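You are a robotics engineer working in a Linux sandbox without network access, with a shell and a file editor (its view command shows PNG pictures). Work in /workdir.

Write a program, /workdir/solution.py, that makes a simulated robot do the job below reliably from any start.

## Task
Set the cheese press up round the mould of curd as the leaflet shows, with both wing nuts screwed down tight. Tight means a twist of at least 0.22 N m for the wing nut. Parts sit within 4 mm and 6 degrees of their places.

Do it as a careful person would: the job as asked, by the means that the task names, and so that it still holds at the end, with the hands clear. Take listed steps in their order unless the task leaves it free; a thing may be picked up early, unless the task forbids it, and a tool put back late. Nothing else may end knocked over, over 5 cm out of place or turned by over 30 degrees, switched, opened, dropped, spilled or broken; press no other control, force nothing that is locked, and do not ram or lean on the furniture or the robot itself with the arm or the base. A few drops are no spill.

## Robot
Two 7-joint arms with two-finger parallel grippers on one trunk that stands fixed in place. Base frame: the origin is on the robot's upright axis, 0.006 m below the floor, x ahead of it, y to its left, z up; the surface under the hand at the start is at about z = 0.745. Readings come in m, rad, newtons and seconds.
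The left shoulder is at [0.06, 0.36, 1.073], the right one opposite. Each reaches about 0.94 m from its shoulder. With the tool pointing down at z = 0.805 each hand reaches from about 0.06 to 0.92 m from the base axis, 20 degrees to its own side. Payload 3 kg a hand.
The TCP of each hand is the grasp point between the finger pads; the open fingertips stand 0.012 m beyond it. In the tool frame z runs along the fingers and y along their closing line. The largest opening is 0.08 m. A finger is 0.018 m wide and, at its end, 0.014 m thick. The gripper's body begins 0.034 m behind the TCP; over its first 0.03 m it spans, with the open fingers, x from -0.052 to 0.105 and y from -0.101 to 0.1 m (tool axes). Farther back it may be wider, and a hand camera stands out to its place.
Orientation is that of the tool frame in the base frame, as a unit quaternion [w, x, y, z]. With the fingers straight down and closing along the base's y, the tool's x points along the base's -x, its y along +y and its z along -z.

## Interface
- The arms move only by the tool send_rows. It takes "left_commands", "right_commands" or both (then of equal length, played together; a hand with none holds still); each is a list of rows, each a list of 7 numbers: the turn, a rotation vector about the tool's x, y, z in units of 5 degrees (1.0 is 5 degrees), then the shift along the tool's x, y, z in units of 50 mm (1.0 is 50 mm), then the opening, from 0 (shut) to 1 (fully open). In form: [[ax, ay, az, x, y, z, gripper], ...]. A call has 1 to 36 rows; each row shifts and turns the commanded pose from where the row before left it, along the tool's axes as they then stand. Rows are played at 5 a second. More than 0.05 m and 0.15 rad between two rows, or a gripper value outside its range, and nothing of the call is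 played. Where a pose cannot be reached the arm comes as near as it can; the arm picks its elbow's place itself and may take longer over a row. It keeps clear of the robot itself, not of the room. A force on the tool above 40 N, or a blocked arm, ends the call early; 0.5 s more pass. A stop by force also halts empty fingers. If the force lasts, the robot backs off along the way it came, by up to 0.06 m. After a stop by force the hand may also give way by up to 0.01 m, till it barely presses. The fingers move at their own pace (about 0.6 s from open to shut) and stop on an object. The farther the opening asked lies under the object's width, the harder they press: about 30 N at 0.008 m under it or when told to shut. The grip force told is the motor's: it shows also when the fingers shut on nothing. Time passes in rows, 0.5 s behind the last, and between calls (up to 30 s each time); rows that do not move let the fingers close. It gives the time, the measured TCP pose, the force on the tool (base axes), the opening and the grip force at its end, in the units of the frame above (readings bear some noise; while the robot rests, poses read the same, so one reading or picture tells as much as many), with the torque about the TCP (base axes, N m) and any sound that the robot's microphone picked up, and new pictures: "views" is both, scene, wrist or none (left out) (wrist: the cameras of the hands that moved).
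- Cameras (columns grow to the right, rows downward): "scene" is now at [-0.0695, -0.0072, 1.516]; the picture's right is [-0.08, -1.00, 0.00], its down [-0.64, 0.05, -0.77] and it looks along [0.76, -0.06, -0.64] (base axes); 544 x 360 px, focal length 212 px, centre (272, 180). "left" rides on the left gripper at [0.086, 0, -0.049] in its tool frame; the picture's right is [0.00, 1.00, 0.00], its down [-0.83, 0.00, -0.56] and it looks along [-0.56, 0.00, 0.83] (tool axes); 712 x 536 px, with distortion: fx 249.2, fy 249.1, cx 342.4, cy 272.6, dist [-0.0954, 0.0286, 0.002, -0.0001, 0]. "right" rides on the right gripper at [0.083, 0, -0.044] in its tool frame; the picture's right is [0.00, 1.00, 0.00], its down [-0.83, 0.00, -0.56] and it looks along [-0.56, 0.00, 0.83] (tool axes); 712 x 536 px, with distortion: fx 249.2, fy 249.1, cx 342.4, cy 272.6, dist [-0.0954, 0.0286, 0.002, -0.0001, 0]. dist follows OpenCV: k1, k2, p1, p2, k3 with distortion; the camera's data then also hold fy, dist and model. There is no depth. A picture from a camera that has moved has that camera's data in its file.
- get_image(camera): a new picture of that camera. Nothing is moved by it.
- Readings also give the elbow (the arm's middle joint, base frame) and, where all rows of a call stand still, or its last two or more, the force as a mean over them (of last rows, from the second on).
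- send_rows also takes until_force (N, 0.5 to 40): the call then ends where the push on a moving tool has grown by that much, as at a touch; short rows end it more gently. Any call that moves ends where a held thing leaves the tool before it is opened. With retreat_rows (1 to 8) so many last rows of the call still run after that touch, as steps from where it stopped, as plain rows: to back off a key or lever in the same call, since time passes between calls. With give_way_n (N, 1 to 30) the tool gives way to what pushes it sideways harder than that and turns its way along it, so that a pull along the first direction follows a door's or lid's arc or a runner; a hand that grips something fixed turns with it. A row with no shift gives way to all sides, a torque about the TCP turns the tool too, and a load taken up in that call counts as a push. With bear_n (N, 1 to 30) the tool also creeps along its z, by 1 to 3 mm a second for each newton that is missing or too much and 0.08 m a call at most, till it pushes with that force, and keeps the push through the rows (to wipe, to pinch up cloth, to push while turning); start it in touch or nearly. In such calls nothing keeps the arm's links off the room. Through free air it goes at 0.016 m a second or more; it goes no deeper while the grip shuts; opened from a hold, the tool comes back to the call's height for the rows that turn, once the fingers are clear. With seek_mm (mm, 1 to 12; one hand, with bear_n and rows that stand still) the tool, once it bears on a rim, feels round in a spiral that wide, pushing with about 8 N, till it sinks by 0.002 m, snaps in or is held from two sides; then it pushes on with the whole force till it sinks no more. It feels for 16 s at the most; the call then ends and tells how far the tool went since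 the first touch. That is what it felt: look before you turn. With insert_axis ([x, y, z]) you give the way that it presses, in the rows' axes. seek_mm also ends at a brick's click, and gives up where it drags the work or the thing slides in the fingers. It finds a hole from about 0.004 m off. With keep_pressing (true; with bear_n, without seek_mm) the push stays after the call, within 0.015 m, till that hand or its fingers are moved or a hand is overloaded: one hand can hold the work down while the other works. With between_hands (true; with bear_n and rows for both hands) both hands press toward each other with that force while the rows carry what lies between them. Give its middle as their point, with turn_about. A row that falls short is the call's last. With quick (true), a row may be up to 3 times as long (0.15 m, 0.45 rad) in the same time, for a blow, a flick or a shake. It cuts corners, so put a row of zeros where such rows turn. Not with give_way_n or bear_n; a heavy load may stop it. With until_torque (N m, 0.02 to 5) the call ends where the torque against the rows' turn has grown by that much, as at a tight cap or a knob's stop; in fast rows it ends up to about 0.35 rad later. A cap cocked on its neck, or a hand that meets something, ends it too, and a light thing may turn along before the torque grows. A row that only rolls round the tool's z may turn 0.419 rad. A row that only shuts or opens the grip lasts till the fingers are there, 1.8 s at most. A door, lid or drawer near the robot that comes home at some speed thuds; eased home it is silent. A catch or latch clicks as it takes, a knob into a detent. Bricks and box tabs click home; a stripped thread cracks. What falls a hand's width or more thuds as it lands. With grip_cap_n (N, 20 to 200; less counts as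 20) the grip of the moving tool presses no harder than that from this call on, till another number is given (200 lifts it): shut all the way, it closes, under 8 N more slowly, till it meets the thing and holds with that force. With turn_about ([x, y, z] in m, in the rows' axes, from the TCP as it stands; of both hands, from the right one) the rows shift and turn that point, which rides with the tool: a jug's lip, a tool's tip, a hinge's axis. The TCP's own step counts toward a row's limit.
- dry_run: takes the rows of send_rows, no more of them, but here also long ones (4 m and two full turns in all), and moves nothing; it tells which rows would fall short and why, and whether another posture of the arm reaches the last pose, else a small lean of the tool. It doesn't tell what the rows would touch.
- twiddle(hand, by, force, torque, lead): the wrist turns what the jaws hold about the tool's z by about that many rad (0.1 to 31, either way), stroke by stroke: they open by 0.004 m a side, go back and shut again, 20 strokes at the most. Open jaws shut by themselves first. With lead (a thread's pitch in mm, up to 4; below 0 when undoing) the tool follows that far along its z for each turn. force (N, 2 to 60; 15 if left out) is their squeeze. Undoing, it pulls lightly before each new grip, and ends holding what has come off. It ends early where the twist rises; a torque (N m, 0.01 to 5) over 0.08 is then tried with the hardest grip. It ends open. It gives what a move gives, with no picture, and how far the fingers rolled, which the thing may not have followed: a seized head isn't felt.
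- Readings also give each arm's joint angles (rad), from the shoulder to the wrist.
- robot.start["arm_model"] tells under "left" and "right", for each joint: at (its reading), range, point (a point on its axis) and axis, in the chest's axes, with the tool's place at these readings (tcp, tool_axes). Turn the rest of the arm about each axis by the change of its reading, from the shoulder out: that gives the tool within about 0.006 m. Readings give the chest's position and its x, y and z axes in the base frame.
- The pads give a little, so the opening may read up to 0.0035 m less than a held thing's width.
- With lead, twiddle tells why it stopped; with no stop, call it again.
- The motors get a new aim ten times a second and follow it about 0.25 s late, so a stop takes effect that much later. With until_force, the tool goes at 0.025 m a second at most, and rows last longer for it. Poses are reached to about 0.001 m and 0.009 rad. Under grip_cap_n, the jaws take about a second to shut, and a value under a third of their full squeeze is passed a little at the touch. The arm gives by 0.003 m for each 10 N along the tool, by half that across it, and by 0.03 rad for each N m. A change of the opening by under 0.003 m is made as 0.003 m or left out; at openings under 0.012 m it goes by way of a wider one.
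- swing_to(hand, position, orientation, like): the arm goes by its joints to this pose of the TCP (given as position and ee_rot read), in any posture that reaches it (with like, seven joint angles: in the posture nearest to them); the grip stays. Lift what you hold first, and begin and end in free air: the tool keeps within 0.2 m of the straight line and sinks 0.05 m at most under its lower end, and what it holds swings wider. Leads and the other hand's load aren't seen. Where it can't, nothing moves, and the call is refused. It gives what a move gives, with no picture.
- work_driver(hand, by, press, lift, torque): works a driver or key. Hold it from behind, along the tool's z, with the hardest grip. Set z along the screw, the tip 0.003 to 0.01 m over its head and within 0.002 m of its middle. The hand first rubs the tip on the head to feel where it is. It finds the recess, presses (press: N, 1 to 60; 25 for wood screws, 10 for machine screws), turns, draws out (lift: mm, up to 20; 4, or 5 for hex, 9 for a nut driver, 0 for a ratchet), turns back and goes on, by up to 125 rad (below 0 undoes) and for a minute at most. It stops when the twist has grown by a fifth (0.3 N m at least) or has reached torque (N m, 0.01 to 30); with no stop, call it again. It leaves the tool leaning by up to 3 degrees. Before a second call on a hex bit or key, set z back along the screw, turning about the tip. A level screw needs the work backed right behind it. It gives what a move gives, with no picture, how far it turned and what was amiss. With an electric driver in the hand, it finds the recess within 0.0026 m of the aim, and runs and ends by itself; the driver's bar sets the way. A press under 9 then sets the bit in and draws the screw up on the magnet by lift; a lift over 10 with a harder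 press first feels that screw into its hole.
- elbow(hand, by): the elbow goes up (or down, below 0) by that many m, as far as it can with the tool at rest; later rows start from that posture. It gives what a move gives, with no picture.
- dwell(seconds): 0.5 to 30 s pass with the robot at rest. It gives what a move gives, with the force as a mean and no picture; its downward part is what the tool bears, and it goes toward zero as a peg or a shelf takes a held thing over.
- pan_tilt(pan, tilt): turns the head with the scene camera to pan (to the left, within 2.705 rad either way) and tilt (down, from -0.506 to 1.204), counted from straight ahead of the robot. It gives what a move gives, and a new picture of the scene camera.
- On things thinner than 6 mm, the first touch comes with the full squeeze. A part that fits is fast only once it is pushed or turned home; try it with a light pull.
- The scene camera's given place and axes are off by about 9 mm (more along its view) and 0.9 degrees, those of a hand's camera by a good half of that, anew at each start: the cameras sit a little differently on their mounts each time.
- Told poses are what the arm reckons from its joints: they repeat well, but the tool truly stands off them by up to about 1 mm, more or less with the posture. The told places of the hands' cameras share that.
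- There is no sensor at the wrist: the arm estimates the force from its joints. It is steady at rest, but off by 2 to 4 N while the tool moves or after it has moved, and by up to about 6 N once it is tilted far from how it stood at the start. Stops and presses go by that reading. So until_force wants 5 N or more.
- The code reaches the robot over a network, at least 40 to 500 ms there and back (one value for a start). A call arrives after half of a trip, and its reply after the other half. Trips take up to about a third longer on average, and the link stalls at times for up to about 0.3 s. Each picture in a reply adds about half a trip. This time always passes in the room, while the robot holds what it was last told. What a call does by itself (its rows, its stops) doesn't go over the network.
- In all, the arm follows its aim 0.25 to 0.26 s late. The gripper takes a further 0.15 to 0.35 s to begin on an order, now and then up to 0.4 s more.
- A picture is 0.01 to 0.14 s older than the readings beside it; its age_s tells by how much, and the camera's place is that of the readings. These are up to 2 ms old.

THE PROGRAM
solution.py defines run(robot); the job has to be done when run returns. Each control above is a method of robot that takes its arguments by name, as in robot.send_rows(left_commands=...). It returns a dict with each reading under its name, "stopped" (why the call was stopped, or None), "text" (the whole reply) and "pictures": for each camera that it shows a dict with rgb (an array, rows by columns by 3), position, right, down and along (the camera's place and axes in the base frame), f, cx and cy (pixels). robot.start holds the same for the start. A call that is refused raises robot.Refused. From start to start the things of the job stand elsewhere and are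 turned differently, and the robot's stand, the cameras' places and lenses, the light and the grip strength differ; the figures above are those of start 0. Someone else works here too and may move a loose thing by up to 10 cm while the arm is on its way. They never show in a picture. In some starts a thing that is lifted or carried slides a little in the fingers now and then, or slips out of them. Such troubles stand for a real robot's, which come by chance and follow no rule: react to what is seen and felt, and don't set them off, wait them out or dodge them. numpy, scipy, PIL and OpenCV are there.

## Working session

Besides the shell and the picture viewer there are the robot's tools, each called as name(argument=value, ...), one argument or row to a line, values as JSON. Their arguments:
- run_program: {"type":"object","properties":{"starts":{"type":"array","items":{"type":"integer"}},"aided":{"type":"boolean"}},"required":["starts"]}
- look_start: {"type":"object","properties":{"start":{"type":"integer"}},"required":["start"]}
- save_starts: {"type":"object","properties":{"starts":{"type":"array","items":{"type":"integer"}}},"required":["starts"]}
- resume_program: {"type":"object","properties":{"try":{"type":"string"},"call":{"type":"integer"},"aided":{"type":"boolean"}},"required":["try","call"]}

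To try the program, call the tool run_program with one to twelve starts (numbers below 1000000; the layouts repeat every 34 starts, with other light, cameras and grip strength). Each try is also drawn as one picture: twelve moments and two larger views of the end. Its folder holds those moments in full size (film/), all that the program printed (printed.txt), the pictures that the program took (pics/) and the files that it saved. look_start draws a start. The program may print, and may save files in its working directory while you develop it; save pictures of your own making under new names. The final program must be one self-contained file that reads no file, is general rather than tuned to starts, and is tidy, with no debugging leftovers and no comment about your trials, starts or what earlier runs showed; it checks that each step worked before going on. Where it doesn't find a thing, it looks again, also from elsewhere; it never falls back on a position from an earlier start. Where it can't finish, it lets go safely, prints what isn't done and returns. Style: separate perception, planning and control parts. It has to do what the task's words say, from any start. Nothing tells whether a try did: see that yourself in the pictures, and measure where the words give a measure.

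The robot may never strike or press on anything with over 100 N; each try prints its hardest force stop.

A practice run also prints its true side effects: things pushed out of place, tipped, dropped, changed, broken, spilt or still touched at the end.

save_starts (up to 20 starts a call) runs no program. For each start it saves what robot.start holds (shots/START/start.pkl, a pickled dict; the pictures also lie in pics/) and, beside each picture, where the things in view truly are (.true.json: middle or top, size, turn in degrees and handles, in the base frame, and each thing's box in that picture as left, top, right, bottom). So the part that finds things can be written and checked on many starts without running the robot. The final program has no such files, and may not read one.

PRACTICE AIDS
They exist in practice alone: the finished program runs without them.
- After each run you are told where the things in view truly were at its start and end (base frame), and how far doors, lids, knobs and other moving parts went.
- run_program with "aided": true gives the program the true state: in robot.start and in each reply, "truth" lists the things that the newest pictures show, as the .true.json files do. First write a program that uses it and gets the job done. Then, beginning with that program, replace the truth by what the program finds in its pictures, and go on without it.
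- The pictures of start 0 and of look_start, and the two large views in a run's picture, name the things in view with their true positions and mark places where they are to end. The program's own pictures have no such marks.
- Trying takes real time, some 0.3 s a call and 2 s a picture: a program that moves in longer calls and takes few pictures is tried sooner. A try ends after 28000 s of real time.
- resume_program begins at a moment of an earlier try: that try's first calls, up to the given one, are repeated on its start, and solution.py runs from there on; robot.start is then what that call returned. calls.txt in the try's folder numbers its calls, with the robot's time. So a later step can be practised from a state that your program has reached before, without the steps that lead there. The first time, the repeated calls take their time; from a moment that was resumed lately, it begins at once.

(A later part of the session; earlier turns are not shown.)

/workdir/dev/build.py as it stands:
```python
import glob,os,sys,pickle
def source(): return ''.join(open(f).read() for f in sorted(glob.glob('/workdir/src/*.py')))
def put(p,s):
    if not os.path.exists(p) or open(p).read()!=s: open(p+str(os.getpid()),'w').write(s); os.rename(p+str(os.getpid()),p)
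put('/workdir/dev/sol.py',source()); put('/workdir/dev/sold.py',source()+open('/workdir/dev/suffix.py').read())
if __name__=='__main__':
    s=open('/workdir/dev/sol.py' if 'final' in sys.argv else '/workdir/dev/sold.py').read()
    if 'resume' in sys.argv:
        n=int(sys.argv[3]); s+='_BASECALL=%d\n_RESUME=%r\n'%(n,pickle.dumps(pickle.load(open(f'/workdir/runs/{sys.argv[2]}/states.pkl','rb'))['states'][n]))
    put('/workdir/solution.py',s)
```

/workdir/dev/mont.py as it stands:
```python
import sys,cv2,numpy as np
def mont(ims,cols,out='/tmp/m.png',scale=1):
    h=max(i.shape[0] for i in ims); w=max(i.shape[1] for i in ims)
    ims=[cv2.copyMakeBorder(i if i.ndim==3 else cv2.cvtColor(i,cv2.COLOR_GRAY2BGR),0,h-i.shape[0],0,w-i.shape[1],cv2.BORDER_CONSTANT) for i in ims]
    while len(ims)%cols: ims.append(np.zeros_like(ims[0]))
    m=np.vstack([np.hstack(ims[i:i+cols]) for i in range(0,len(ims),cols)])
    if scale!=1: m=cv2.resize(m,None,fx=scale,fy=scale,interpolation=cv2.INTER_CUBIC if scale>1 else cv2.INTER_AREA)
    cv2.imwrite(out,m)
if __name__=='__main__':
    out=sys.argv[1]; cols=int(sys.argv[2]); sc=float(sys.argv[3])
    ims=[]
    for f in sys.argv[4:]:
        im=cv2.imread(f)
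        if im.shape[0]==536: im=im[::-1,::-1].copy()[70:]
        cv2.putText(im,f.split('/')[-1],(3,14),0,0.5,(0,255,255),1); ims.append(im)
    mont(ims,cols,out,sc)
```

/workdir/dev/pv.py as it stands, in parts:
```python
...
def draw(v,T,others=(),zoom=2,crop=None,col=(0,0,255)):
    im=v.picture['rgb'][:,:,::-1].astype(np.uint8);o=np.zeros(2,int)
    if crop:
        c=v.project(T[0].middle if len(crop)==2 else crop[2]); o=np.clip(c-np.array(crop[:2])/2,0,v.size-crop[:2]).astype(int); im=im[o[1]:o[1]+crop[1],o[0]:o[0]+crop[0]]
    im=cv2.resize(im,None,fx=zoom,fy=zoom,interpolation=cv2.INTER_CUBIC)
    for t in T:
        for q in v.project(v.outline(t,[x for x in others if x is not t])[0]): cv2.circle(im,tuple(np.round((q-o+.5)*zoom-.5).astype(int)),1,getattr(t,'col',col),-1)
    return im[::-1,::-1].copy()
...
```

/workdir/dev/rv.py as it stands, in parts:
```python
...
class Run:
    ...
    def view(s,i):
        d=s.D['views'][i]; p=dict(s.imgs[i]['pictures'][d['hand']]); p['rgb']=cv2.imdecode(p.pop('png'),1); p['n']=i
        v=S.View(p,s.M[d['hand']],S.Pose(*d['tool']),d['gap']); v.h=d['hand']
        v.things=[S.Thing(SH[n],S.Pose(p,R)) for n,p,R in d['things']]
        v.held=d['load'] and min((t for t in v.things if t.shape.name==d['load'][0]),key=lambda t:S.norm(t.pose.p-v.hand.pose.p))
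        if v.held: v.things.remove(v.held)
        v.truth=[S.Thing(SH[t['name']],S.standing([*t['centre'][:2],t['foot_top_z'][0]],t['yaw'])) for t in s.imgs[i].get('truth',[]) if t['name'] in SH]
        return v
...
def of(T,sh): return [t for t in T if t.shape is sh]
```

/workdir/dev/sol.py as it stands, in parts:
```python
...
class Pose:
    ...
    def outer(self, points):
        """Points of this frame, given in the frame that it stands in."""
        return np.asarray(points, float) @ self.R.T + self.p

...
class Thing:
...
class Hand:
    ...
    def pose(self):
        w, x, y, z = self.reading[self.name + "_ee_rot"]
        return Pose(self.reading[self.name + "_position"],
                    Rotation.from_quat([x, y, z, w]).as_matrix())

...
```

run_program(
  starts=[0,2,4,5],
  aided=true,
)

```text
start 0: the program ran to its end; ended at 1503 s after 746 calls; force stops 0; side effects: cp nut1 is still touched; picture: runs/015_start0/film.png
truly, at the start (base frame, m): cheese press base middle [0.721, -0.097, 0.868], turned -105.0 degrees; whey tray middle [0.658, 0.146, 0.758], turned -108.0 degrees; cheese mould middle [0.833, 0.143, 0.786], turned -64.0 degrees; follower disc middle [0.778, 0.309, 0.761], turned -109.0 degrees; pusher block middle [0.666, 0.287, 0.775], turned -117.0 degrees; pressure bar middle [0.851, -0.09, 0.754], turned -95.0 degrees; gauge pin middle [0.745, -0.446, 0.794], turned -95.0 degrees; press spring middle [0.756, -0.306, 0.773], turned -95.0 degrees; press spring middle [0.751, -0.376, 0.773], turned -95.0 degrees; top bar middle [0.848, -0.396, 0.753], turned -95.0 degrees; steel washer middle [0.687, -0.3, 0.765], turned -95.0 degrees; steel washer middle [0.681, -0.37, 0.765], turned -95.0 degrees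; wing nut middle [0.622, -0.295, 0.764], turned -95.0 degrees; wing nut middle [0.616, -0.365, 0.764], turned -95.0 degrees; fittings board middle [0.686, -0.366, 0.762], turned -95.0 degrees
truly, at the end (base frame, m): cheese press base middle [0.72, -0.096, 0.868], turned -104.0 degrees; whey tray middle [0.72, -0.095, 0.788], turned -122.0 degrees; cheese mould middle [0.72, -0.094, 0.82], turned -95.0 degrees; follower disc middle [0.72, -0.093, 0.846], turned -16.0 degrees; pusher block middle [0.719, -0.093, 0.87], turned -159.0 degrees; pressure bar middle [0.72, -0.096, 0.911], turned 76.0 degrees; gauge pin middle [0.745, -0.446, 0.794], turned -95.0 degrees; press spring middle [0.74, -0.01, 0.934], turned -58.0 degrees; press spring middle [0.699, -0.18, 0.945], turned 108.0 degrees; top bar middle [0.72, -0.095, 0.968], turned -104.0 degrees; steel washer middle [0.742, -0.01, 0.972], turned -60.0 degrees; steel washer middle [0.698, -0.18, 0.983], turned -101.0 degrees; wing nut middle [0.699, -0.18, 1.021], turned -103.0 degrees; wing nut middle [0.742, -0.01, 0.985], turned 105.0 degrees; fittings board middle [0.686, -0.366, 0.762], turned -95.0 degrees; leaflet middle [1.009, -0.212, 0.878], turned -99.0 degrees

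start 2: the program ran to its end; ended at 651 s after 423 calls; force stops 0; side effects: cp yoke is still touched; picture: runs/015_start2/film.png
truly, at the start (base frame, m): cheese press base middle [0.673, -0.006, 0.864], turned -88.0 degrees; whey tray middle [0.701, 0.244, 0.753], turned -75.0 degrees; cheese mould middle [0.863, 0.201, 0.781], turned -77.0 degrees; follower disc middle [0.786, 0.396, 0.757], turned -117.0 degrees; pusher block middle [0.565, 0.34, 0.771], turned -55.0 degrees; pressure bar middle [0.829, -0.02, 0.75], turned -88.0 degrees; gauge pin middle [0.779, -0.337, 0.79], turned -85.0 degrees; press spring middle [0.766, -0.198, 0.769], turned -85.0 degrees; press spring middle [0.773, -0.268, 0.769], turned -85.0 degrees; top bar middle [0.878, -0.269, 0.749], turned -79.0 degrees; steel washer middle [0.697, -0.204, 0.76], turned -85.0 degrees; steel washer middle [0.703, -0.274, 0.76], turned -85.0 degrees; wing nut middle [0.632, -0.21, 0.76], turned -85.0 degrees; wing nut middle [0.638, -0.28, 0.76], turned -85.0 degrees; fittings board middle [0.708, -0.268, 0.758], turned -85.0 degrees
truly, at the end (base frame, m): cheese press base middle [0.673, -0.006, 0.864], turned -88.0 degrees; whey tray middle [0.673, -0.006, 0.784], turned -119.0 degrees; cheese mould middle [0.673, -0.007, 0.816], turned -30.0 degrees; follower disc middle [0.672, -0.006, 0.842], turned -131.0 degrees; pusher block middle [0.672, -0.006, 0.866], turned -53.0 degrees; pressure bar middle [0.672, -0.006, 0.905], turned -88.0 degrees; gauge pin middle [0.779, -0.337, 0.79], turned -85.0 degrees; press spring middle [0.675, -0.094, 0.934], turned 136.0 degrees; press spring middle [0.669, 0.082, 0.934], turned -66.0 degrees; top bar middle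 [0.679, -0.005, 1.012], turned 89.0 degrees; steel washer middle [0.697, -0.204, 0.76], turned -85.0 degrees; steel washer middle [0.703, -0.274, 0.76], turned -85.0 degrees; wing nut middle [0.632, -0.21, 0.76], turned -85.0 degrees; wing nut middle [0.638, -0.28, 0.76], turned -85.0 degrees; fittings board middle [0.708, -0.268, 0.758], turned -85.0 degrees; leaflet middle [1.039, -0.085, 0.873], turned -84.0 degrees

start 4: the program ran to its end; ended at 455 s after 272 calls; force stops 0; side effects: none; picture: runs/015_start4/film.png
truly, at the start (base frame, m): cheese press base middle [0.672, 0.032, 0.866], turned -87.0 degrees; whey tray middle [0.645, 0.25, 0.756], turned -85.0 degrees; cheese mould middle [0.798, 0.256, 0.784], turned -108.0 degrees; follower disc middle [0.827, 0.38, 0.759], turned -86.0 degrees; pusher block middle [0.713, 0.387, 0.773], turned -86.0 degrees; pressure bar middle [0.833, 0.072, 0.752], turned -97.0 degrees; gauge pin middle [0.743, -0.359, 0.792], turned -97.0 degrees; press spring middle [0.759, -0.22, 0.771], turned -97.0 degrees; press spring middle [0.751, -0.29, 0.771], turned -97.0 degrees; top bar middle [0.861, -0.189, 0.751], turned -72.0 degrees; steel washer middle [0.69, -0.212, 0.763], turned -97.0 degrees; steel washer middle [0.682, -0.282, 0.763], turned -97.0 degrees; wing nut middle [0.625, -0.204, 0.762], turned -97.0 degrees; wing nut middle [0.617, -0.274, 0.762], turned -97.0 degrees; fittings board middle [0.687, -0.277, 0.76], turned -97.0 degrees
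truly, at the end (base frame, m): cheese press base middle [0.672, 0.032, 0.866], turned -87.0 degrees; whey tray middle [0.673, 0.032, 0.786], turned -111.0 degrees; cheese mould middle [0.673, 0.032, 0.818], turned -104.0 degrees; follower disc middle [0.674, 0.032, 0.844], turned -95.0 degrees; pusher block middle [0.674, 0.032, 0.868], turned -84.0 degrees; pressure bar middle [0.676, 0.235, 0.752], turned -6.0 degrees; gauge pin middle [0.743, -0.359, 0.792], turned -97.0 degrees; press spring middle [0.759, -0.22, 0.771], turned -97.0 degrees; press spring middle [0.751, -0.29, 0.771], turned -97.0 degrees; top bar middle [0.861, -0.189, 0.751], turned -72.0 degrees; steel washer middle [0.69, -0.212, 0.763], turned -97.0 degrees; steel washer middle [0.682, -0.282, 0.763], turned -97.0 degrees; wing nut middle [0.625, -0.204, 0.762], turned -97.0 degrees; wing nut middle [0.617, -0.274, 0.762], turned -97.0 degrees; fittings board middle [0.687, -0.277, 0.76], turned -97.0 degrees

start 5: the program ran to its end; ended at 479 s after 282 calls; force stops 0; side effects: cp bar is still touched; picture: runs/015_start5/film.png
truly, at the start (base frame, m): cheese press base middle [0.688, -0.016, 0.857], turned -85.0 degrees; whey tray middle [0.665, 0.208, 0.746], turned -100.0 degrees; cheese mould middle [0.878, 0.162, 0.774], turned -76.0 degrees; follower disc middle [0.713, 0.382, 0.75], turned -89.0 degrees; pusher block middle [0.623, 0.377, 0.764], turned -67.0 degrees; pressure bar middle [0.857, -0.056, 0.743], turned -87.0 degrees; gauge pin middle [0.743, -0.383, 0.783], turned -98.0 degrees; press spring middle [0.762, -0.244, 0.762], turned -98.0 degrees; press spring middle [0.753, -0.313, 0.762], turned -98.0 degrees; top bar middle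 [0.857, -0.317, 0.742], turned -94.0 degrees; steel washer middle [0.693, -0.235, 0.753], turned -98.0 degrees; steel washer middle [0.683, -0.304, 0.753], turned -98.0 degrees; wing nut middle [0.628, -0.226, 0.753], turned -98.0 degrees; wing nut middle [0.619, -0.295, 0.753], turned -98.0 degrees; fittings board middle [0.689, -0.3, 0.751], turned -98.0 degrees
truly, at the end (base frame, m): cheese press base middle [0.688, -0.016, 0.857], turned -85.0 degrees; whey tray middle [0.688, -0.017, 0.777], turned -121.0 degrees; cheese mould middle [0.688, -0.017, 0.809], turned -26.0 degrees; follower disc middle [0.688, -0.017, 0.835], turned -113.0 degrees; pusher block middle [0.687, -0.016, 0.859], turned -61.0 degrees; pressure bar middle [0.689, -0.015, 1.008], turned 95.0 degrees; gauge pin middle [0.743, -0.383, 0.783], turned -98.0 degrees; press spring middle [0.762, -0.244, 0.762], turned -98.0 degrees; press spring middle [0.753, -0.313, 0.762], turned -98.0 degrees; top bar middle [0.857, -0.317, 0.742], turned -94.0 degrees; steel washer middle [0.693, -0.235, 0.753], turned -98.0 degrees; steel washer middle [0.683, -0.304, 0.753], turned -98.0 degrees; wing nut middle [0.628, -0.226, 0.753], turned -98.0 degrees; wing nut middle [0.619, -0.295, 0.753], turned -98.0 degrees; fittings board middle [0.689, -0.3, 0.751], turned -98.0 degrees; leaflet middle [1.051, -0.139, 0.867], turned -75.0 degrees
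```

```bash
cd /workdir; dev/lg 015_start0 | sed -n '/install pressure/,$p' | W=150 cut -c1-150 | head -230
```

```text
  263 == install pressure bar 0 call 146
  263  slide pressure bar L at 80 (-4.6 92.2 0.0) turn 9 cost 2.9 lean 38
  291   shut 0.0 21.9
  299   measure pressure bar [41] (-0.5 0.1 0.0) -0.2° ev 1.09  T (-1.2 0.6 0.7) yaw -0.1
  301   measure pressure bar [42] (0.0 -0.9 0.0) 0.1° ev 0.99  T (-1.2 -0.3 0.7) yaw -0.1
  305   touch (1.7 0.8 8.0) [-0.6, 1.2, 2.7]
  310   measure pressure bar [43] (0.6 -6.4 0.0) -0.6° ev 0.99  T (-0.3 -0.3 0.7) 
  310  slide pressure bar L at 81 (-110.1 97.5 0.0) turn 61 cost 1.8 lean 23
  310   shut 0.0 21.9
  328   measure pressure bar [44] (-0.4 -0.6 0.0) -0.0° ev 1.07  T (-0.6 -0.9 0.7) 
  330   measure pressure bar [45] (-0.1 0.1 0.0) -0.1° ev 1.00  T (-0.7 -0.7 0.7) 
  334   touch (0.7 0.9 7.7) [-1.0, -0.1, 1.3]
  348   measure pressure bar [46] (3.8 -6.3 0.0) -7.1° ev 1.01  T (-0.5 -0.1 0.7) yaw 0.1
  348  take R (-0.047, 0) lean 0 cost 3.4 twist -33
  362   measure pressure bar [47] (0.7 -0.0 0.0) 0.3° ev 1.13  T (0.2 -0.1 0.7) yaw 0.4
  364   measure pressure bar [48] (-0.1 0.1 0.0) 0.0° ev 1.13  T (0.0 -0.1 0.7) yaw 0.4
  369   homed (-0.5 1.0 0.2) [-0.06 -0.22 -0.09]
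  370   shut 0.0357 29.8
  370   hold [49] (-0.3 -0.0 0.0) -0.0° ev 1.10>1.11  T (0.7 -1.0 0.0) yaw 0.3
  380   hold [50] (-0.3 0.3 0.1) 0.3° ev 0.71>0.86  T (-0.0 0.9 -0.0) yaw -0.5
  382   hold [51] (0.8 -0.4 0.2) -0.2° ev 0.55>0.86  T (-0.0 1.0 -0.2) yaw 0.5
  384   hold [52] (-0.8 -0.0 -0.3) 0.1° ev 0.61>0.90  T (0.0 1.0 0.2) yaw -0.5
  384   measure rods [52, 51, 50] (-0.5 0.1 -0.0) -0.7° ev 0.50  T (-0.1 0.7 0.6) 
  388   homed (-0.4 -0.1 0.4) [-0.26  0.26 -0.04]
  390   hold [53] (-0.0 0.1 -0.9) -0.7° ev 0.85>0.89  T (0.6 0.8 0.1) 
  390   entered True (-0.3 0.1 -8.5).4
  398   touch (0.2 0.6 5.1) [-1.6, 0.5, 2.4]
  398   lowered True (-0.1 0.7 0.2)
  401   measure pressure bar [54] (-0.3 -0.8 0.0) 0.0° ev 0.87  T (0.5 0.7 0.6) 
  401 == install press spring -0.088 call 197
  401  take R (0.0, 0.0) lean 0 cost 2.9 twist 45
  409   measure press spring [55] (0.0 -0.6 0.0) -0.0° ev 1.30  T (-0.9 -0.3 0.7) 
  411   measure press spring [56] (-0.3 0.1 0.0) 0.0° ev 1.25  T (-1.2 -0.2 0.7) 
  416   homed (0.7 -0.5 0.6) [ 0.17  0.19 -0.44]
  418   shut 0.0185 30.1
  418   hold [57] (0.6 0.0 0.0) 0.0° ev 0.99>1.01  T (-1.3 -1.0 1.0) 
  429   hold [58] = ev 0.91>0.91  T (-0.3 -2.2 0.6) 
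  431   hold [59] (4.3 -0.0 -4.2) -12.7° ev 0.86>1.09  T (-0.9 -1.3 5.4) 
  431   measure rods [59, 58] (-2.9 0.9 -0.1) -1.8° ev 0.59  T (-2.9 1.6 0.6) yaw -1.8
  433    # send_rows ['right hand out of reach, approached as far as the arm can: row 3 (row 3: the arm is stretched; short by 0.003 m and 0.052 rad)'
  435    # send_rows ['right hand out of reach, approached as far as the arm can: row 3 (row 3: the arm is stretched; short by 0.003 m and 0.035 rad)'
  436    # send_rows ['right hand out of reach, approached as far as the arm can: row 1 (row 1: the arm is stretched; short by 0.003 m and 0.017 rad)'
  436   homed (-6.1 -4.8 10.9) [ 5.46 -1.74  0.9 ]
  438   hold [60] = ev 1.08>1.08  T (-1.2 -3.1 7.3) yaw 0.0 tilt 7
  438   entered False (-4.6 -2.0 5.7) tilt 5.8
  440   hold [61] = ev 1.05>1.05  T (-1.0 -3.2 7.1) yaw 0.0 tilt 7
  441    # send_rows ['right hand out of reach, approached as far as the arm can: row 2 (row 2: the arm is stretched; short by 0.003 m and 0.035 rad)'
  442    # send_rows ['right hand out of reach, approached as far as the arm can: row 1 (row 1: the arm is stretched; short by 0.003 m and 0.017 rad)'
  442   homed (-6.2 -6.0 8.8) [ 5.17 -1.48  0.06]
  444   touch (-0.3 -0.4 6.7) [0.1, -1.8, 1.3]
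  444   hold [62] = ev 1.02>1.02  T (-1.5 -3.8 7.5) yaw 0.0 tilt 7
  444   entered False (-5.9 -2.7 5.8) tilt 5.2
  446   hold [63] = ev 1.09>1.09  T (-1.0 -3.1 7.2) yaw 0.0 tilt 7
  446 SETBACK the press spring can't be seated as it is held
  456   touch (0.4 0.3 17.2) [2.2, 1.4, 0.5]
  475   relocate press spring True (-0.8 0.5 -0.0) 0°  T (-0.6 0.5 0.7) 
  475 == install press spring -0.088 call 244
  475  take R (0.0, 0.0) lean -15 cost 2.8 twist 45
  484   measure press spring [67] (-0.2 -0.5 0.0) 0.0° ev 1.27  T (-1.0 -0.9 0.7) 
  486   measure press spring [68] (-0.2 -0.1 0.0) 0.0° ev 1.12  T (-1.2 -1.1 0.7) 
  491   homed (0.3 0.3 0.9) [0.37 0.21 0.37]
  492   shut 0.0185 30.0
  492   hold [69] (0.6 0.0 0.0) -0.0° ev 1.01>1.00  T (-1.5 -1.2 0.9) 
  503   hold [70] = ev 0.85>0.85  T (-1.1 -2.7 0.8) yaw 0.0 tilt 1
  505   hold [71] = ev 0.84>0.84  T (-1.1 -2.0 1.9) 
  505   measure rods [71, 70] (3.1 -0.8 -0.2) 2.1° ev 0.65  T (0.2 0.8 0.5) yaw 0.3
  509   homed (0.5 -0.1 0.3) [-0.01 -0.11 -0.13]
  511   hold [72] = ev 0.85>0.85  T (-1.2 -2.5 0.7) yaw 0.0 tilt 1
  511   entered True (0.3 -0.5 -8.7).2
  517   touch (0.4 -0.7 12.5) [0.0, -3.7, -2.4]
  517   hold [73] (-1.2 -0.0 -3.4) 16.7° ev 0.61>0.93  T (-2.2 -7.4 5.3) yaw 0.0 tilt 2
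  521   touch (-0.1 0.2 5.2) [1.6, -0.7, 1.6]
  521   lowered True (-0.6 2.1 0.2)
  524   measure press spring [74] (-0.9 -4.1 0.0) -0.0° ev 1.01  T (-1.0 -4.1 4.5) 
  524 == install press spring 0.088 call 273
  524  take R (0.0, 0.0) lean -15 cost 3.1 twist -30
  533   measure press spring [75] (-2.2 -0.4 0.0) -0.0° ev 0.96  T (-2.8 0.1 0.7) 
  534   measure press spring [76] (1.2 1.2 0.0) 0.0° ev 0.88  T (-1.6 1.3 0.7) 
  540   homed (-0.9 0.6 -0.7) [-0.21  0.06 -0.18]
  541   shut 0.0185 29.5
  541   hold [77] (-1.7 -0.0 -0.0) -0.0° ev 0.70>0.86  T (1.6 -1.0 -0.7) 
  552   hold [78] = ev 1.01>1.01  T (1.2 2.3 -0.5) yaw 0.0 tilt 1
  554   hold [79] = ev 1.09>1.09  T (1.1 2.5 -1.1) 
  554   measure rods [79, 78] (-0.4 -0.5 -0.1) -0.2° ev 0.58  T (-0.2 0.4 0.6) yaw 0.2
  558   homed (-0.4 0.5 0.9) [-0.24 -0.37  0.26]
  560   hold [80] = ev 1.12>1.12  T (1.2 1.6 -1.2) 
  560   entered True (-0.1 0.3 -8.8).4
  566   lowered True (1.1 1.1 -3.9)
  569   measure press spring [81] (-0.6 -0.7 0.0) 0.0° ev 1.10  T (0.8 -0.4 0.6) 
  569 == install top bar 0 call 300
  569  slide top bar R at -75 (-14.5 -56.7 0.0) turn -6 cost 0.5 lean 5
  578   shut 0.0 23.4
  585   measure top bar [82] (-0.3 -0.5 0.0) -0.1° ev 0.81  T (-0.8 0.2 0.7) yaw -0.2
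  587   measure top bar [83] (-0.1 0.2 0.0) -0.0° ev 0.66  T (-0.9 0.3 0.7) yaw -0.2
  592   touch (0.3 0.2 8.7) [0.8, -0.3, 2.2]
  596   measure top bar [84] (-0.3 -0.6 0.0) 0.1° ev 0.58  T (-0.6 0.4 0.7) yaw 0.4
  596  take R (-0.05, 0) lean -10 cost 1.9 twist 79
  601   measure top bar [85] (0.4 0.6 0.0) -0.1° ev 0.99  T (-0.2 1.0 0.7) yaw 0.4
  603   measure top bar [86] (0.2 -0.4 0.0) 0.0° ev 0.85  T (0.0 0.7 0.7) yaw 0.4
  608   homed (0.2 0.3 -0.0) [ 0.1  -0.06  0.03]
  611   shut 0.0355 30.0
  611   hold [87] (-0.2 -0.0 0.0) -0.0° ev 0.50>0.51  T (0.2 1.3 -1.0) yaw 0.4
  620   hold [88] (0.3 0.3 -0.2) 0.1° ev 0.65>0.65  T (0.5 0.5 -0.2) yaw 0.2
  623   hold [89] (-0.3 -0.0 -0.3) -0.2° ev 0.62>0.63  T (-0.1 0.7 -0.5) yaw 0.3
  625   hold [90] (-0.1 -0.0 0.1) 0.0° ev 0.65>0.64  T (0.6 1.0 -0.4) yaw 0.3
  625   measure rods [90, 89, 88] (1.2 0.2 -0.3) -0.6° ev 0.63  T (0.9 0.5 0.4) yaw -0.4
  629   homed (-0.3 -0.5 0.7) [-0.11 -0.03  0.05]
  631   hold [91] (-0.0 -0.2 -0.2) -0.1° ev 0.69>0.68  T (0.4 1.4 -0.2) yaw -0.3
  631   entered True (-0.5 -0.2 -8.6).1
  635   touch (0.3 0.9 5.4) [0.5, -0.6, 1.8]
  635   lowered True (-0.2 0.9 0.9)
  638   measure top bar [92] (-0.9 -1.1 0.0) 0.9° ev 0.59  T (-1.1 0.3 4.4) yaw 0.5 tilt 5
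  638 == install steel washer -0.088 call 339
  638  take R (0.0, 0.0) lean 0 cost 0.7 twist 0
  646   measure steel washer [93] (0.2 0.9 0.0) 0.0° ev 0.91  T (0.0 0.5 0.7) 
  648   measure steel washer [94] (0.1 -0.8 0.0) 0.0° ev 0.97  T (0.2 -0.3 0.7) 
  653   homed (-0.1 -0.3 0.1) [-0.23  0.34  0.46]
  654   shut 0.0214 29.9
  654   hold [95] (1.1 -0.0 0.0) 0.0° ev 0.81>0.87  T (-2.3 0.5 2.4) 
  666   hold [96] = ev 0.70>0.70  T (2.3 -1.0 1.5) 
  668   hold [97] = ev 0.74>0.74  T (1.7 -1.3 2.1) 
  668   measure rods [97, 96] (0.2 -0.3 0.0) 1.5° ev 0.61  T (1.2 0.2 0.7) yaw 1.1
  672   homed (-0.3 -0.4 -0.6) [ 0.28  0.27 -0.01]
  674   touch (0.1 0.1 11.2) [2.0, -0.2, 1.2]
  674   hold [98] = ev 0.70>0.70  T (2.1 -0.6 2.2) 
  674   entered False (-0.2 -0.2 1.6).3
  676   hold [99] = ev 0.77>0.77  T (2.3 -0.7 1.6) 
  679   homed (0.5 0.5 -1.0) [-0.33  0.19 -0.  ]
  681   touch (0.1 0.2 11.7) [2.9, 0.0, 2.0]
  681   hold [100] = ev 0.71>0.71  T (1.5 -1.3 2.4) yaw 0.0 tilt 1
  681   entered False (0.2 1.0 1.7).4
  683   hold [101] = ev 0.73>0.73  T (2.4 -1.4 1.2) yaw 0.0 tilt 1
  685   hold [102] = ev 0.63>0.63  T (1.1 -1.2 1.2) yaw 0.0 tilt 1
  687   hold [103] = ev 0.69>0.69  T (1.9 -1.3 2.4) 
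  687   measure rods [103, 102] (2.0 -0.5 -0.1) 1.3° ev 0.70  T (3.2 -0.2 0.6) yaw 2.4
  691   homed (0.1 0.1 0.2) [-0.02 -0.39 -0.33]
  693   touch (0.3 -0.5 9.7) [1.0, 0.9, 1.3]
  693   hold [104] = ev 0.64>0.64  T (1.8 -1.4 1.5) yaw 0.0 tilt 1
  693   entered False (0.5 -1.1 0.9).3
  695   hold [105] = ev 0.70>0.70  T (1.9 -1.4 1.7) yaw 0.0 tilt 1
  699   homed (0.2 0.4 -0.2) [ 0.04  0.08 -0.  ]
  700   touch (0.0 0.1 10.7) [0.2, 0.8, 0.5]
  700   hold [106] = ev 0.63>0.63  T (2.1 -1.1 2.1) yaw 0.0 tilt 1
  700   entered False (0.7 1.2 1.4).2
  703   hold [107] = ev 0.71>0.71  T (2.0 -1.2 2.2) yaw 0.0 tilt 1
  705   hold [108] = ev 0.60>0.60  T (2.2 -1.9 2.1) yaw 0.0 tilt 1
  707   hold [109] (0.4 -0.0 0.3) -0.7° ev 0.56>0.72  T (1.8 -1.6 1.9) yaw 0.0 tilt 1
  707   measure rods [109, 108] (0.9 -0.4 -0.1) 0.8° ev 0.78  T (4.1 -0.6 0.6) yaw 3.2
  711   homed (-0.2 0.7 -0.7) [-0.21 -0.26 -0.07]
  713   touch (0.0 0.3 10.9) [1.7, -0.9, 1.9]
  713   hold [110] (-8.6 -0.0 5.5) -6.6° ev 0.49>0.67  T (-4.6 4.1 -3.9) yaw 0.0 tilt 2
  713   entered True (-7.6 6.6 -4.5) tilt 6.2
  714   touch (0.0 0.1 17.5) [1.9, -0.7, 1.5]
  714   hold [111] = ev 0.67>0.67  T (-4.6 4.2 -3.9) yaw 0.0 tilt 2
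  718   touch (0.0 0.1 18.1) [-0.5, 0.9, -0.7]
  718   hold [112] = ev 0.72>0.72  T (-4.1 3.7 -3.3) yaw 0.0 tilt 7
  721   touch (0.0 -0.3 17.9) [0.4, 1.3, 0.9]
  721   hold [113] = ev 0.70>0.70  T (-3.8 3.0 -3.5) yaw 0.0 tilt 6
  723   lowered False (0.1 -0.2 14.8)
  724   hold [114] = ev 0.58>0.58  T (-3.9 3.3 -3.1) yaw 0.0 tilt 6
  728   homed (-0.2 0.2 0.4) [ 0.18  0.04 -0.  ]
  731   touch (0.2 0.4 4.5) [0.6, -1.5, 2.2]
  731   hold [115] = ev 0.71>0.71  T (-4.1 3.6 -3.5) yaw 0.0 tilt 6
  731   entered True (0.9 0.0 -4.1).2
  732   touch (0.0 0.1 17.4) [0.9, -1.0, 1.6]
  732   hold [116] = ev 0.67>0.67  T (-4.1 3.7 -5.0) yaw 0.0 tilt 3
  736   touch (0.1 -0.3 17.4) [-0.4, 0.7, 2.1]
  736   hold [117] = ev 0.61>0.61  T (-3.8 3.0 -4.0) yaw 0.0 tilt 3
  739   touch (-0.2 0.4 17.3) [0.8, 0.8, 1.1]
  739   hold [118] = ev 0.65>0.65  T (-4.5 3.3 -4.2) yaw 0.0 tilt 3
  740   lowered False (0.5 -0.5 15.5)
  742   hold [119] = ev 0.48>0.48  T (-4.0 3.9 -3.7) yaw 0.0 tilt 3
  744   hold [120] = ev 0.50>0.50  T (-2.6 4.3 -4.2) yaw 0.0 tilt 3
  746   hold [121] = ev 0.61>0.61  T (-3.3 4.7 -3.6) yaw 0.0 tilt 3
  746   measure rods [121, 120] (-2.7 0.8 -0.1) -2.1° ev 0.78  T (1.4 0.3 0.6) yaw 1.2
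  750   homed (0.2 0.5 -0.4) [ 0.02 -0.06  0.23]
  752   hold [122] (2.0 0.0 -2.0) -3.6° ev 0.71>0.90  T (-2.2 2.7 -2.1) yaw 0.0 tilt 3
  752   entered False (0.3 -0.0 -2.7) tilt 3.5
  754   hold [123] = ev 0.76>0.76  T (-2.1 2.7 -2.3) yaw 0.0 tilt 3
  757   homed (-0.4 -0.2 -0.1) [-0.21  0.19 -0.09]
  760   touch (-0.2 0.0 6.8) [1.0, -1.4, 0.7]
  760   hold [124] = ev 0.86>0.86  T (-1.8 3.3 -1.8) yaw 0.0 tilt 7
  760   entered False (-1.2 -1.4 -2.3).3
  762   hold [125] = ev 0.75>0.75  T (-2.0 3.5 -1.5) yaw 0.0 tilt 7
  762 SETBACK the steel washer won't go home
  772   touch (0.7 0.1 11.0) [1.3, -0.8, 1.6]
  794   relocate steel washer True (2.7 -1.1 0.0) 0°  T (-0.6 0.1 0.7) 
  794 == install steel washer -0.088 call 457
  794  take R (0.0, 0.0) lean 0 cost 0.6 twist 45
  802   measure steel washer [129] (0.0 0.1 0.0) 0.0° ev 0.98  T (-0.3 -0.2 0.7) 
  804   measure steel washer [130] (0.1 0.4 0.0) 0.0° ev 0.95  T (-0.2 0.1 0.7) 
  809   homed (0.2 0.3 0.4) [-0.04  0.11 -0.34]
  810   shut 0.0214 30.1
  810   hold [131] (1.1 -0.0 0.0) 0.0° ev 0.86>0.96  T (-1.4 -1.7 2.0) 
  821   hold [132] = ev 0.77>0.77  T (-0.6 -1.2 1.0) 
  823   hold [133] = ev 0.88>0.88  T (-1.0 -1.1 0.6) 
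  823   measure rods [133, 132] (2.2 -0.6 -0.3) 1.4° ev 0.73  T (3.5 -0.3 0.4) yaw 2.6
  828   homed (0.2 -0.6 -0.3) [ 0.09 -0.18 -0.05]
  829   touch (0.0 -0.4 9.1) [0.7, 1.5, 1.7]
  829   hold [134] = ev 0.80>0.80  T (-0.4 -1.3 1.2) 
  829   entered False (0.2 -1.0 -0.2).2
  832   hold [135] = ev 0.84>0.84  T (-0.3 -1.3 2.0) 
  835   homed (1.1 -0.5 0.3) [ 0.09 -0.18 -0.07]
  837   touch (-0.5 0.0 9.3) [0.4, -1.0, 2.0]
  837   hold [136] = ev 0.84>0.84  T (-0.4 -1.5 1.0) 
  837   entered False (0.2 -0.2 0.6).1
  839   hold [137] = ev 0.86>0.86  T (-0.8 -1.3 1.2) 
  841   hold [138] = ev 0.82>0.82  T (-1.0 -1.0 0.4) 
  843   hold [139] = ev 0.89>0.89  T (-0.6 -1.2 1.4) 
  843   measure rods [139, 138] (-0.1 -0.1 -0.0) 0.0° ev 0.73  T (3.5 -0.4 0.6) yaw 2.6
  847   homed (0.0 -0.2 -0.2) [ 0.09 -0.18 -0.04]
  850   hold [140] = ev 0.77>0.77  T (-0.6 -1.5 0.9) 
  850   entered True (0.1 -1.0 -8.7).1
  852   touch (0.3 0.4 5.6) [0.0, -0.1, 1.9]
  852   lowered True (0.4 -0.6 0.6)
  855   measure steel washer [141] (-0.2 0.9 0.0) 0.0° ev 0.86  T (-0.5 0.8 0.6) 
  855 == install steel washer 0.088 call 501
  855  take R (0.0, 0.0) lean 0 cost 1.2 twist 90
  860   measure steel washer [142] (-0.4 0.2 0.0) 0.0° ev 0.96  T (-1.0 0.3 0.7) 
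  862   measure steel washer [143] (0.4 0.7 0.0) 0.0° ev 1.05  T (-0.6 1.0 0.7) 
  868   homed (0.3 0.2 2.4) [0.   0.   0.05]
  869   shut 0.0228 30.2
  869   hold [144] (1.7 0.0 0.0) 0.0° ev 0.82>0.91  T (0.0 -2.1 2.3) 
  879   hold [145] = ev 0.99>0.99  T (-1.0 -1.8 2.5) 
  881   hold [146] = ev 1.00>1.00  T (-1.1 -1.3 2.2) 
  881   measure rods [146, 145] (-3.5 1.1 -0.0) -2.4° ev 0.73  T (-0.0 0.7 0.7) yaw 0.3
  885   homed (0.1 0.1 -0.3) [-0.31  0.08  0.1 ]
  887   touch (0.4 -0.1 7.7) [0.6, -0.8, 2.1]
  887   hold [147] (-5.8 -0.0 13.3) -22.6° ev 0.05>0.19  T (2.2 4.0 -3.1) yaw 0.0 tilt 38
  887   entered True (3.6 5.4 -14.8) tilt 22.3
```

```bash
cd /workdir && W=260 dev/lg 015_start0 887 1200 | grep -v 'homed\|hold.* = ' | head -90
```

```text
  887   touch (0.4 -0.1 7.7) [0.6, -0.8, 2.1]
  887   hold [147] (-5.8 -0.0 13.3) -22.6° ev 0.05>0.19  T (2.2 4.0 -3.1) yaw 0.0 tilt 38
  887   entered True (3.6 5.4 -14.8) tilt 22.3
  889   touch (0.0 0.2 7.1) [0.3, -0.5, 2.4]
  889   lowered True (3.6 5.6 2.1)
  892 SETBACK the steel washer is not where it was expected
  901   relocate steel washer False (0.0 0.0 0.0) 0°  T (-8.8 -9.8 0.7) yaw 0.0 tilt 180
  945   relocate steel washer True (8.5 10.0 0.0) 0°  T (-0.3 0.1 0.7) yaw 0.0 tilt 180
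  945 == install steel washer 0.088 call 560
  945  take R (0.0, 0.0) lean 0 cost 0.2 twist 62
  954   measure steel washer [162] (-0.9 0.7 0.0) 0.0° ev 0.89  T (-1.1 0.8 0.7) yaw 0.0 tilt 180
  957   measure steel washer [163] (1.3 0.3 0.0) 0.0° ev 0.96  T (0.2 1.1 0.7) yaw 0.0 tilt 180
  964   shut 0.0228 30.4
  964   hold [164] (0.4 -0.0 -0.0) 0.0° ev 0.36>0.39  T (-0.4 -0.5 3.5) yaw 0.0 tilt 179
  968   hold [165] (-1.5 -0.0 4.1) -4.9° ev 0.31>1.05  T (0.2 0.5 -0.2) yaw 0.0 tilt 179
  970   measure rods [166, 165] (-0.0 -0.2 0.0) -0.1° ev 0.70  T (-0.0 0.5 0.7) yaw 0.2
  975   entered True (-0.2 0.5 -9.4).2
  977   lowered True (0.5 0.3 -3.0)
  980   measure steel washer [168] (1.3 -0.6 0.0) -0.0° ev 0.82  T (1.2 -0.9 0.7) yaw 0.0 tilt 180
  980 == install wing nut -0.088 call 583
  980  take R (0.0, 0.0) lean 0 cost 0.2 twist 86
  987   measure wing nut [169] (-0.6 -0.3 0.0) 0.1° ev 1.08  T (-0.0 -0.4 0.7) yaw 0.6
  989   measure wing nut [170] (0.5 -0.1 0.0) -0.7° ev 0.98  T (0.5 -0.5 0.7) 
  996   shut 0.0162 30.6
  996   hold [171] (0.4 0.0 0.0) 0.0° ev 0.65>0.69  T (-0.6 -0.5 0.1) yaw -0.5
 1008   measure rods [173, 172] (1.0 -0.2 -0.1) 0.7° ev 0.57  T (1.0 0.3 0.6) yaw 0.9
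 1014   entered True (-0.5 0.1 -7.6).2
 1016   lowered True (-0.5 0.1 -0.6)
 1019   measure wing nut [175] (-0.3 -0.9 0.0) -0.1° ev 0.97  T (-0.4 -1.2 0.6) yaw -0.4
 1019 == tighten wing nut -0.088 call 611
 1021   measure wing nut [176] (0.6 1.6 0.0) -0.1° ev 0.84  T (0.1 0.4 0.6) yaw -0.6
 1022   measure wing nut [177] (-0.5 -0.9 0.0) 0.2° ev 1.19  T (-0.3 -0.5 0.6) yaw -0.4
 1030   shut 0.0162 30.1
 1102    # twiddle ['fingers rolled: 16.232', 'strokes: 6']
 1174    # twiddle ['fingers rolled: 15.708', 'strokes: 6']
```

```bash
cd /workdir/dev && python - <<'E'
from rv import *
ims=[]
R=Run('015_start0')
for i in (57,58,59,72,73,74,95,96,97,98,110,147):
    v=R.view(i); b=of(v.truth,S.BASE)[0]; 
    T=[S.Thing(S.THREADS,b.pose)]; T[0].col=(255,0,0)
    if v.held: T.append(v.held)
    ims.append(draw(v,T,zoom=2,crop=(200,240,v.hand.pose.outer((0,0,.03)))))
mont(ims,4)
E
```

```text
(no output)
```

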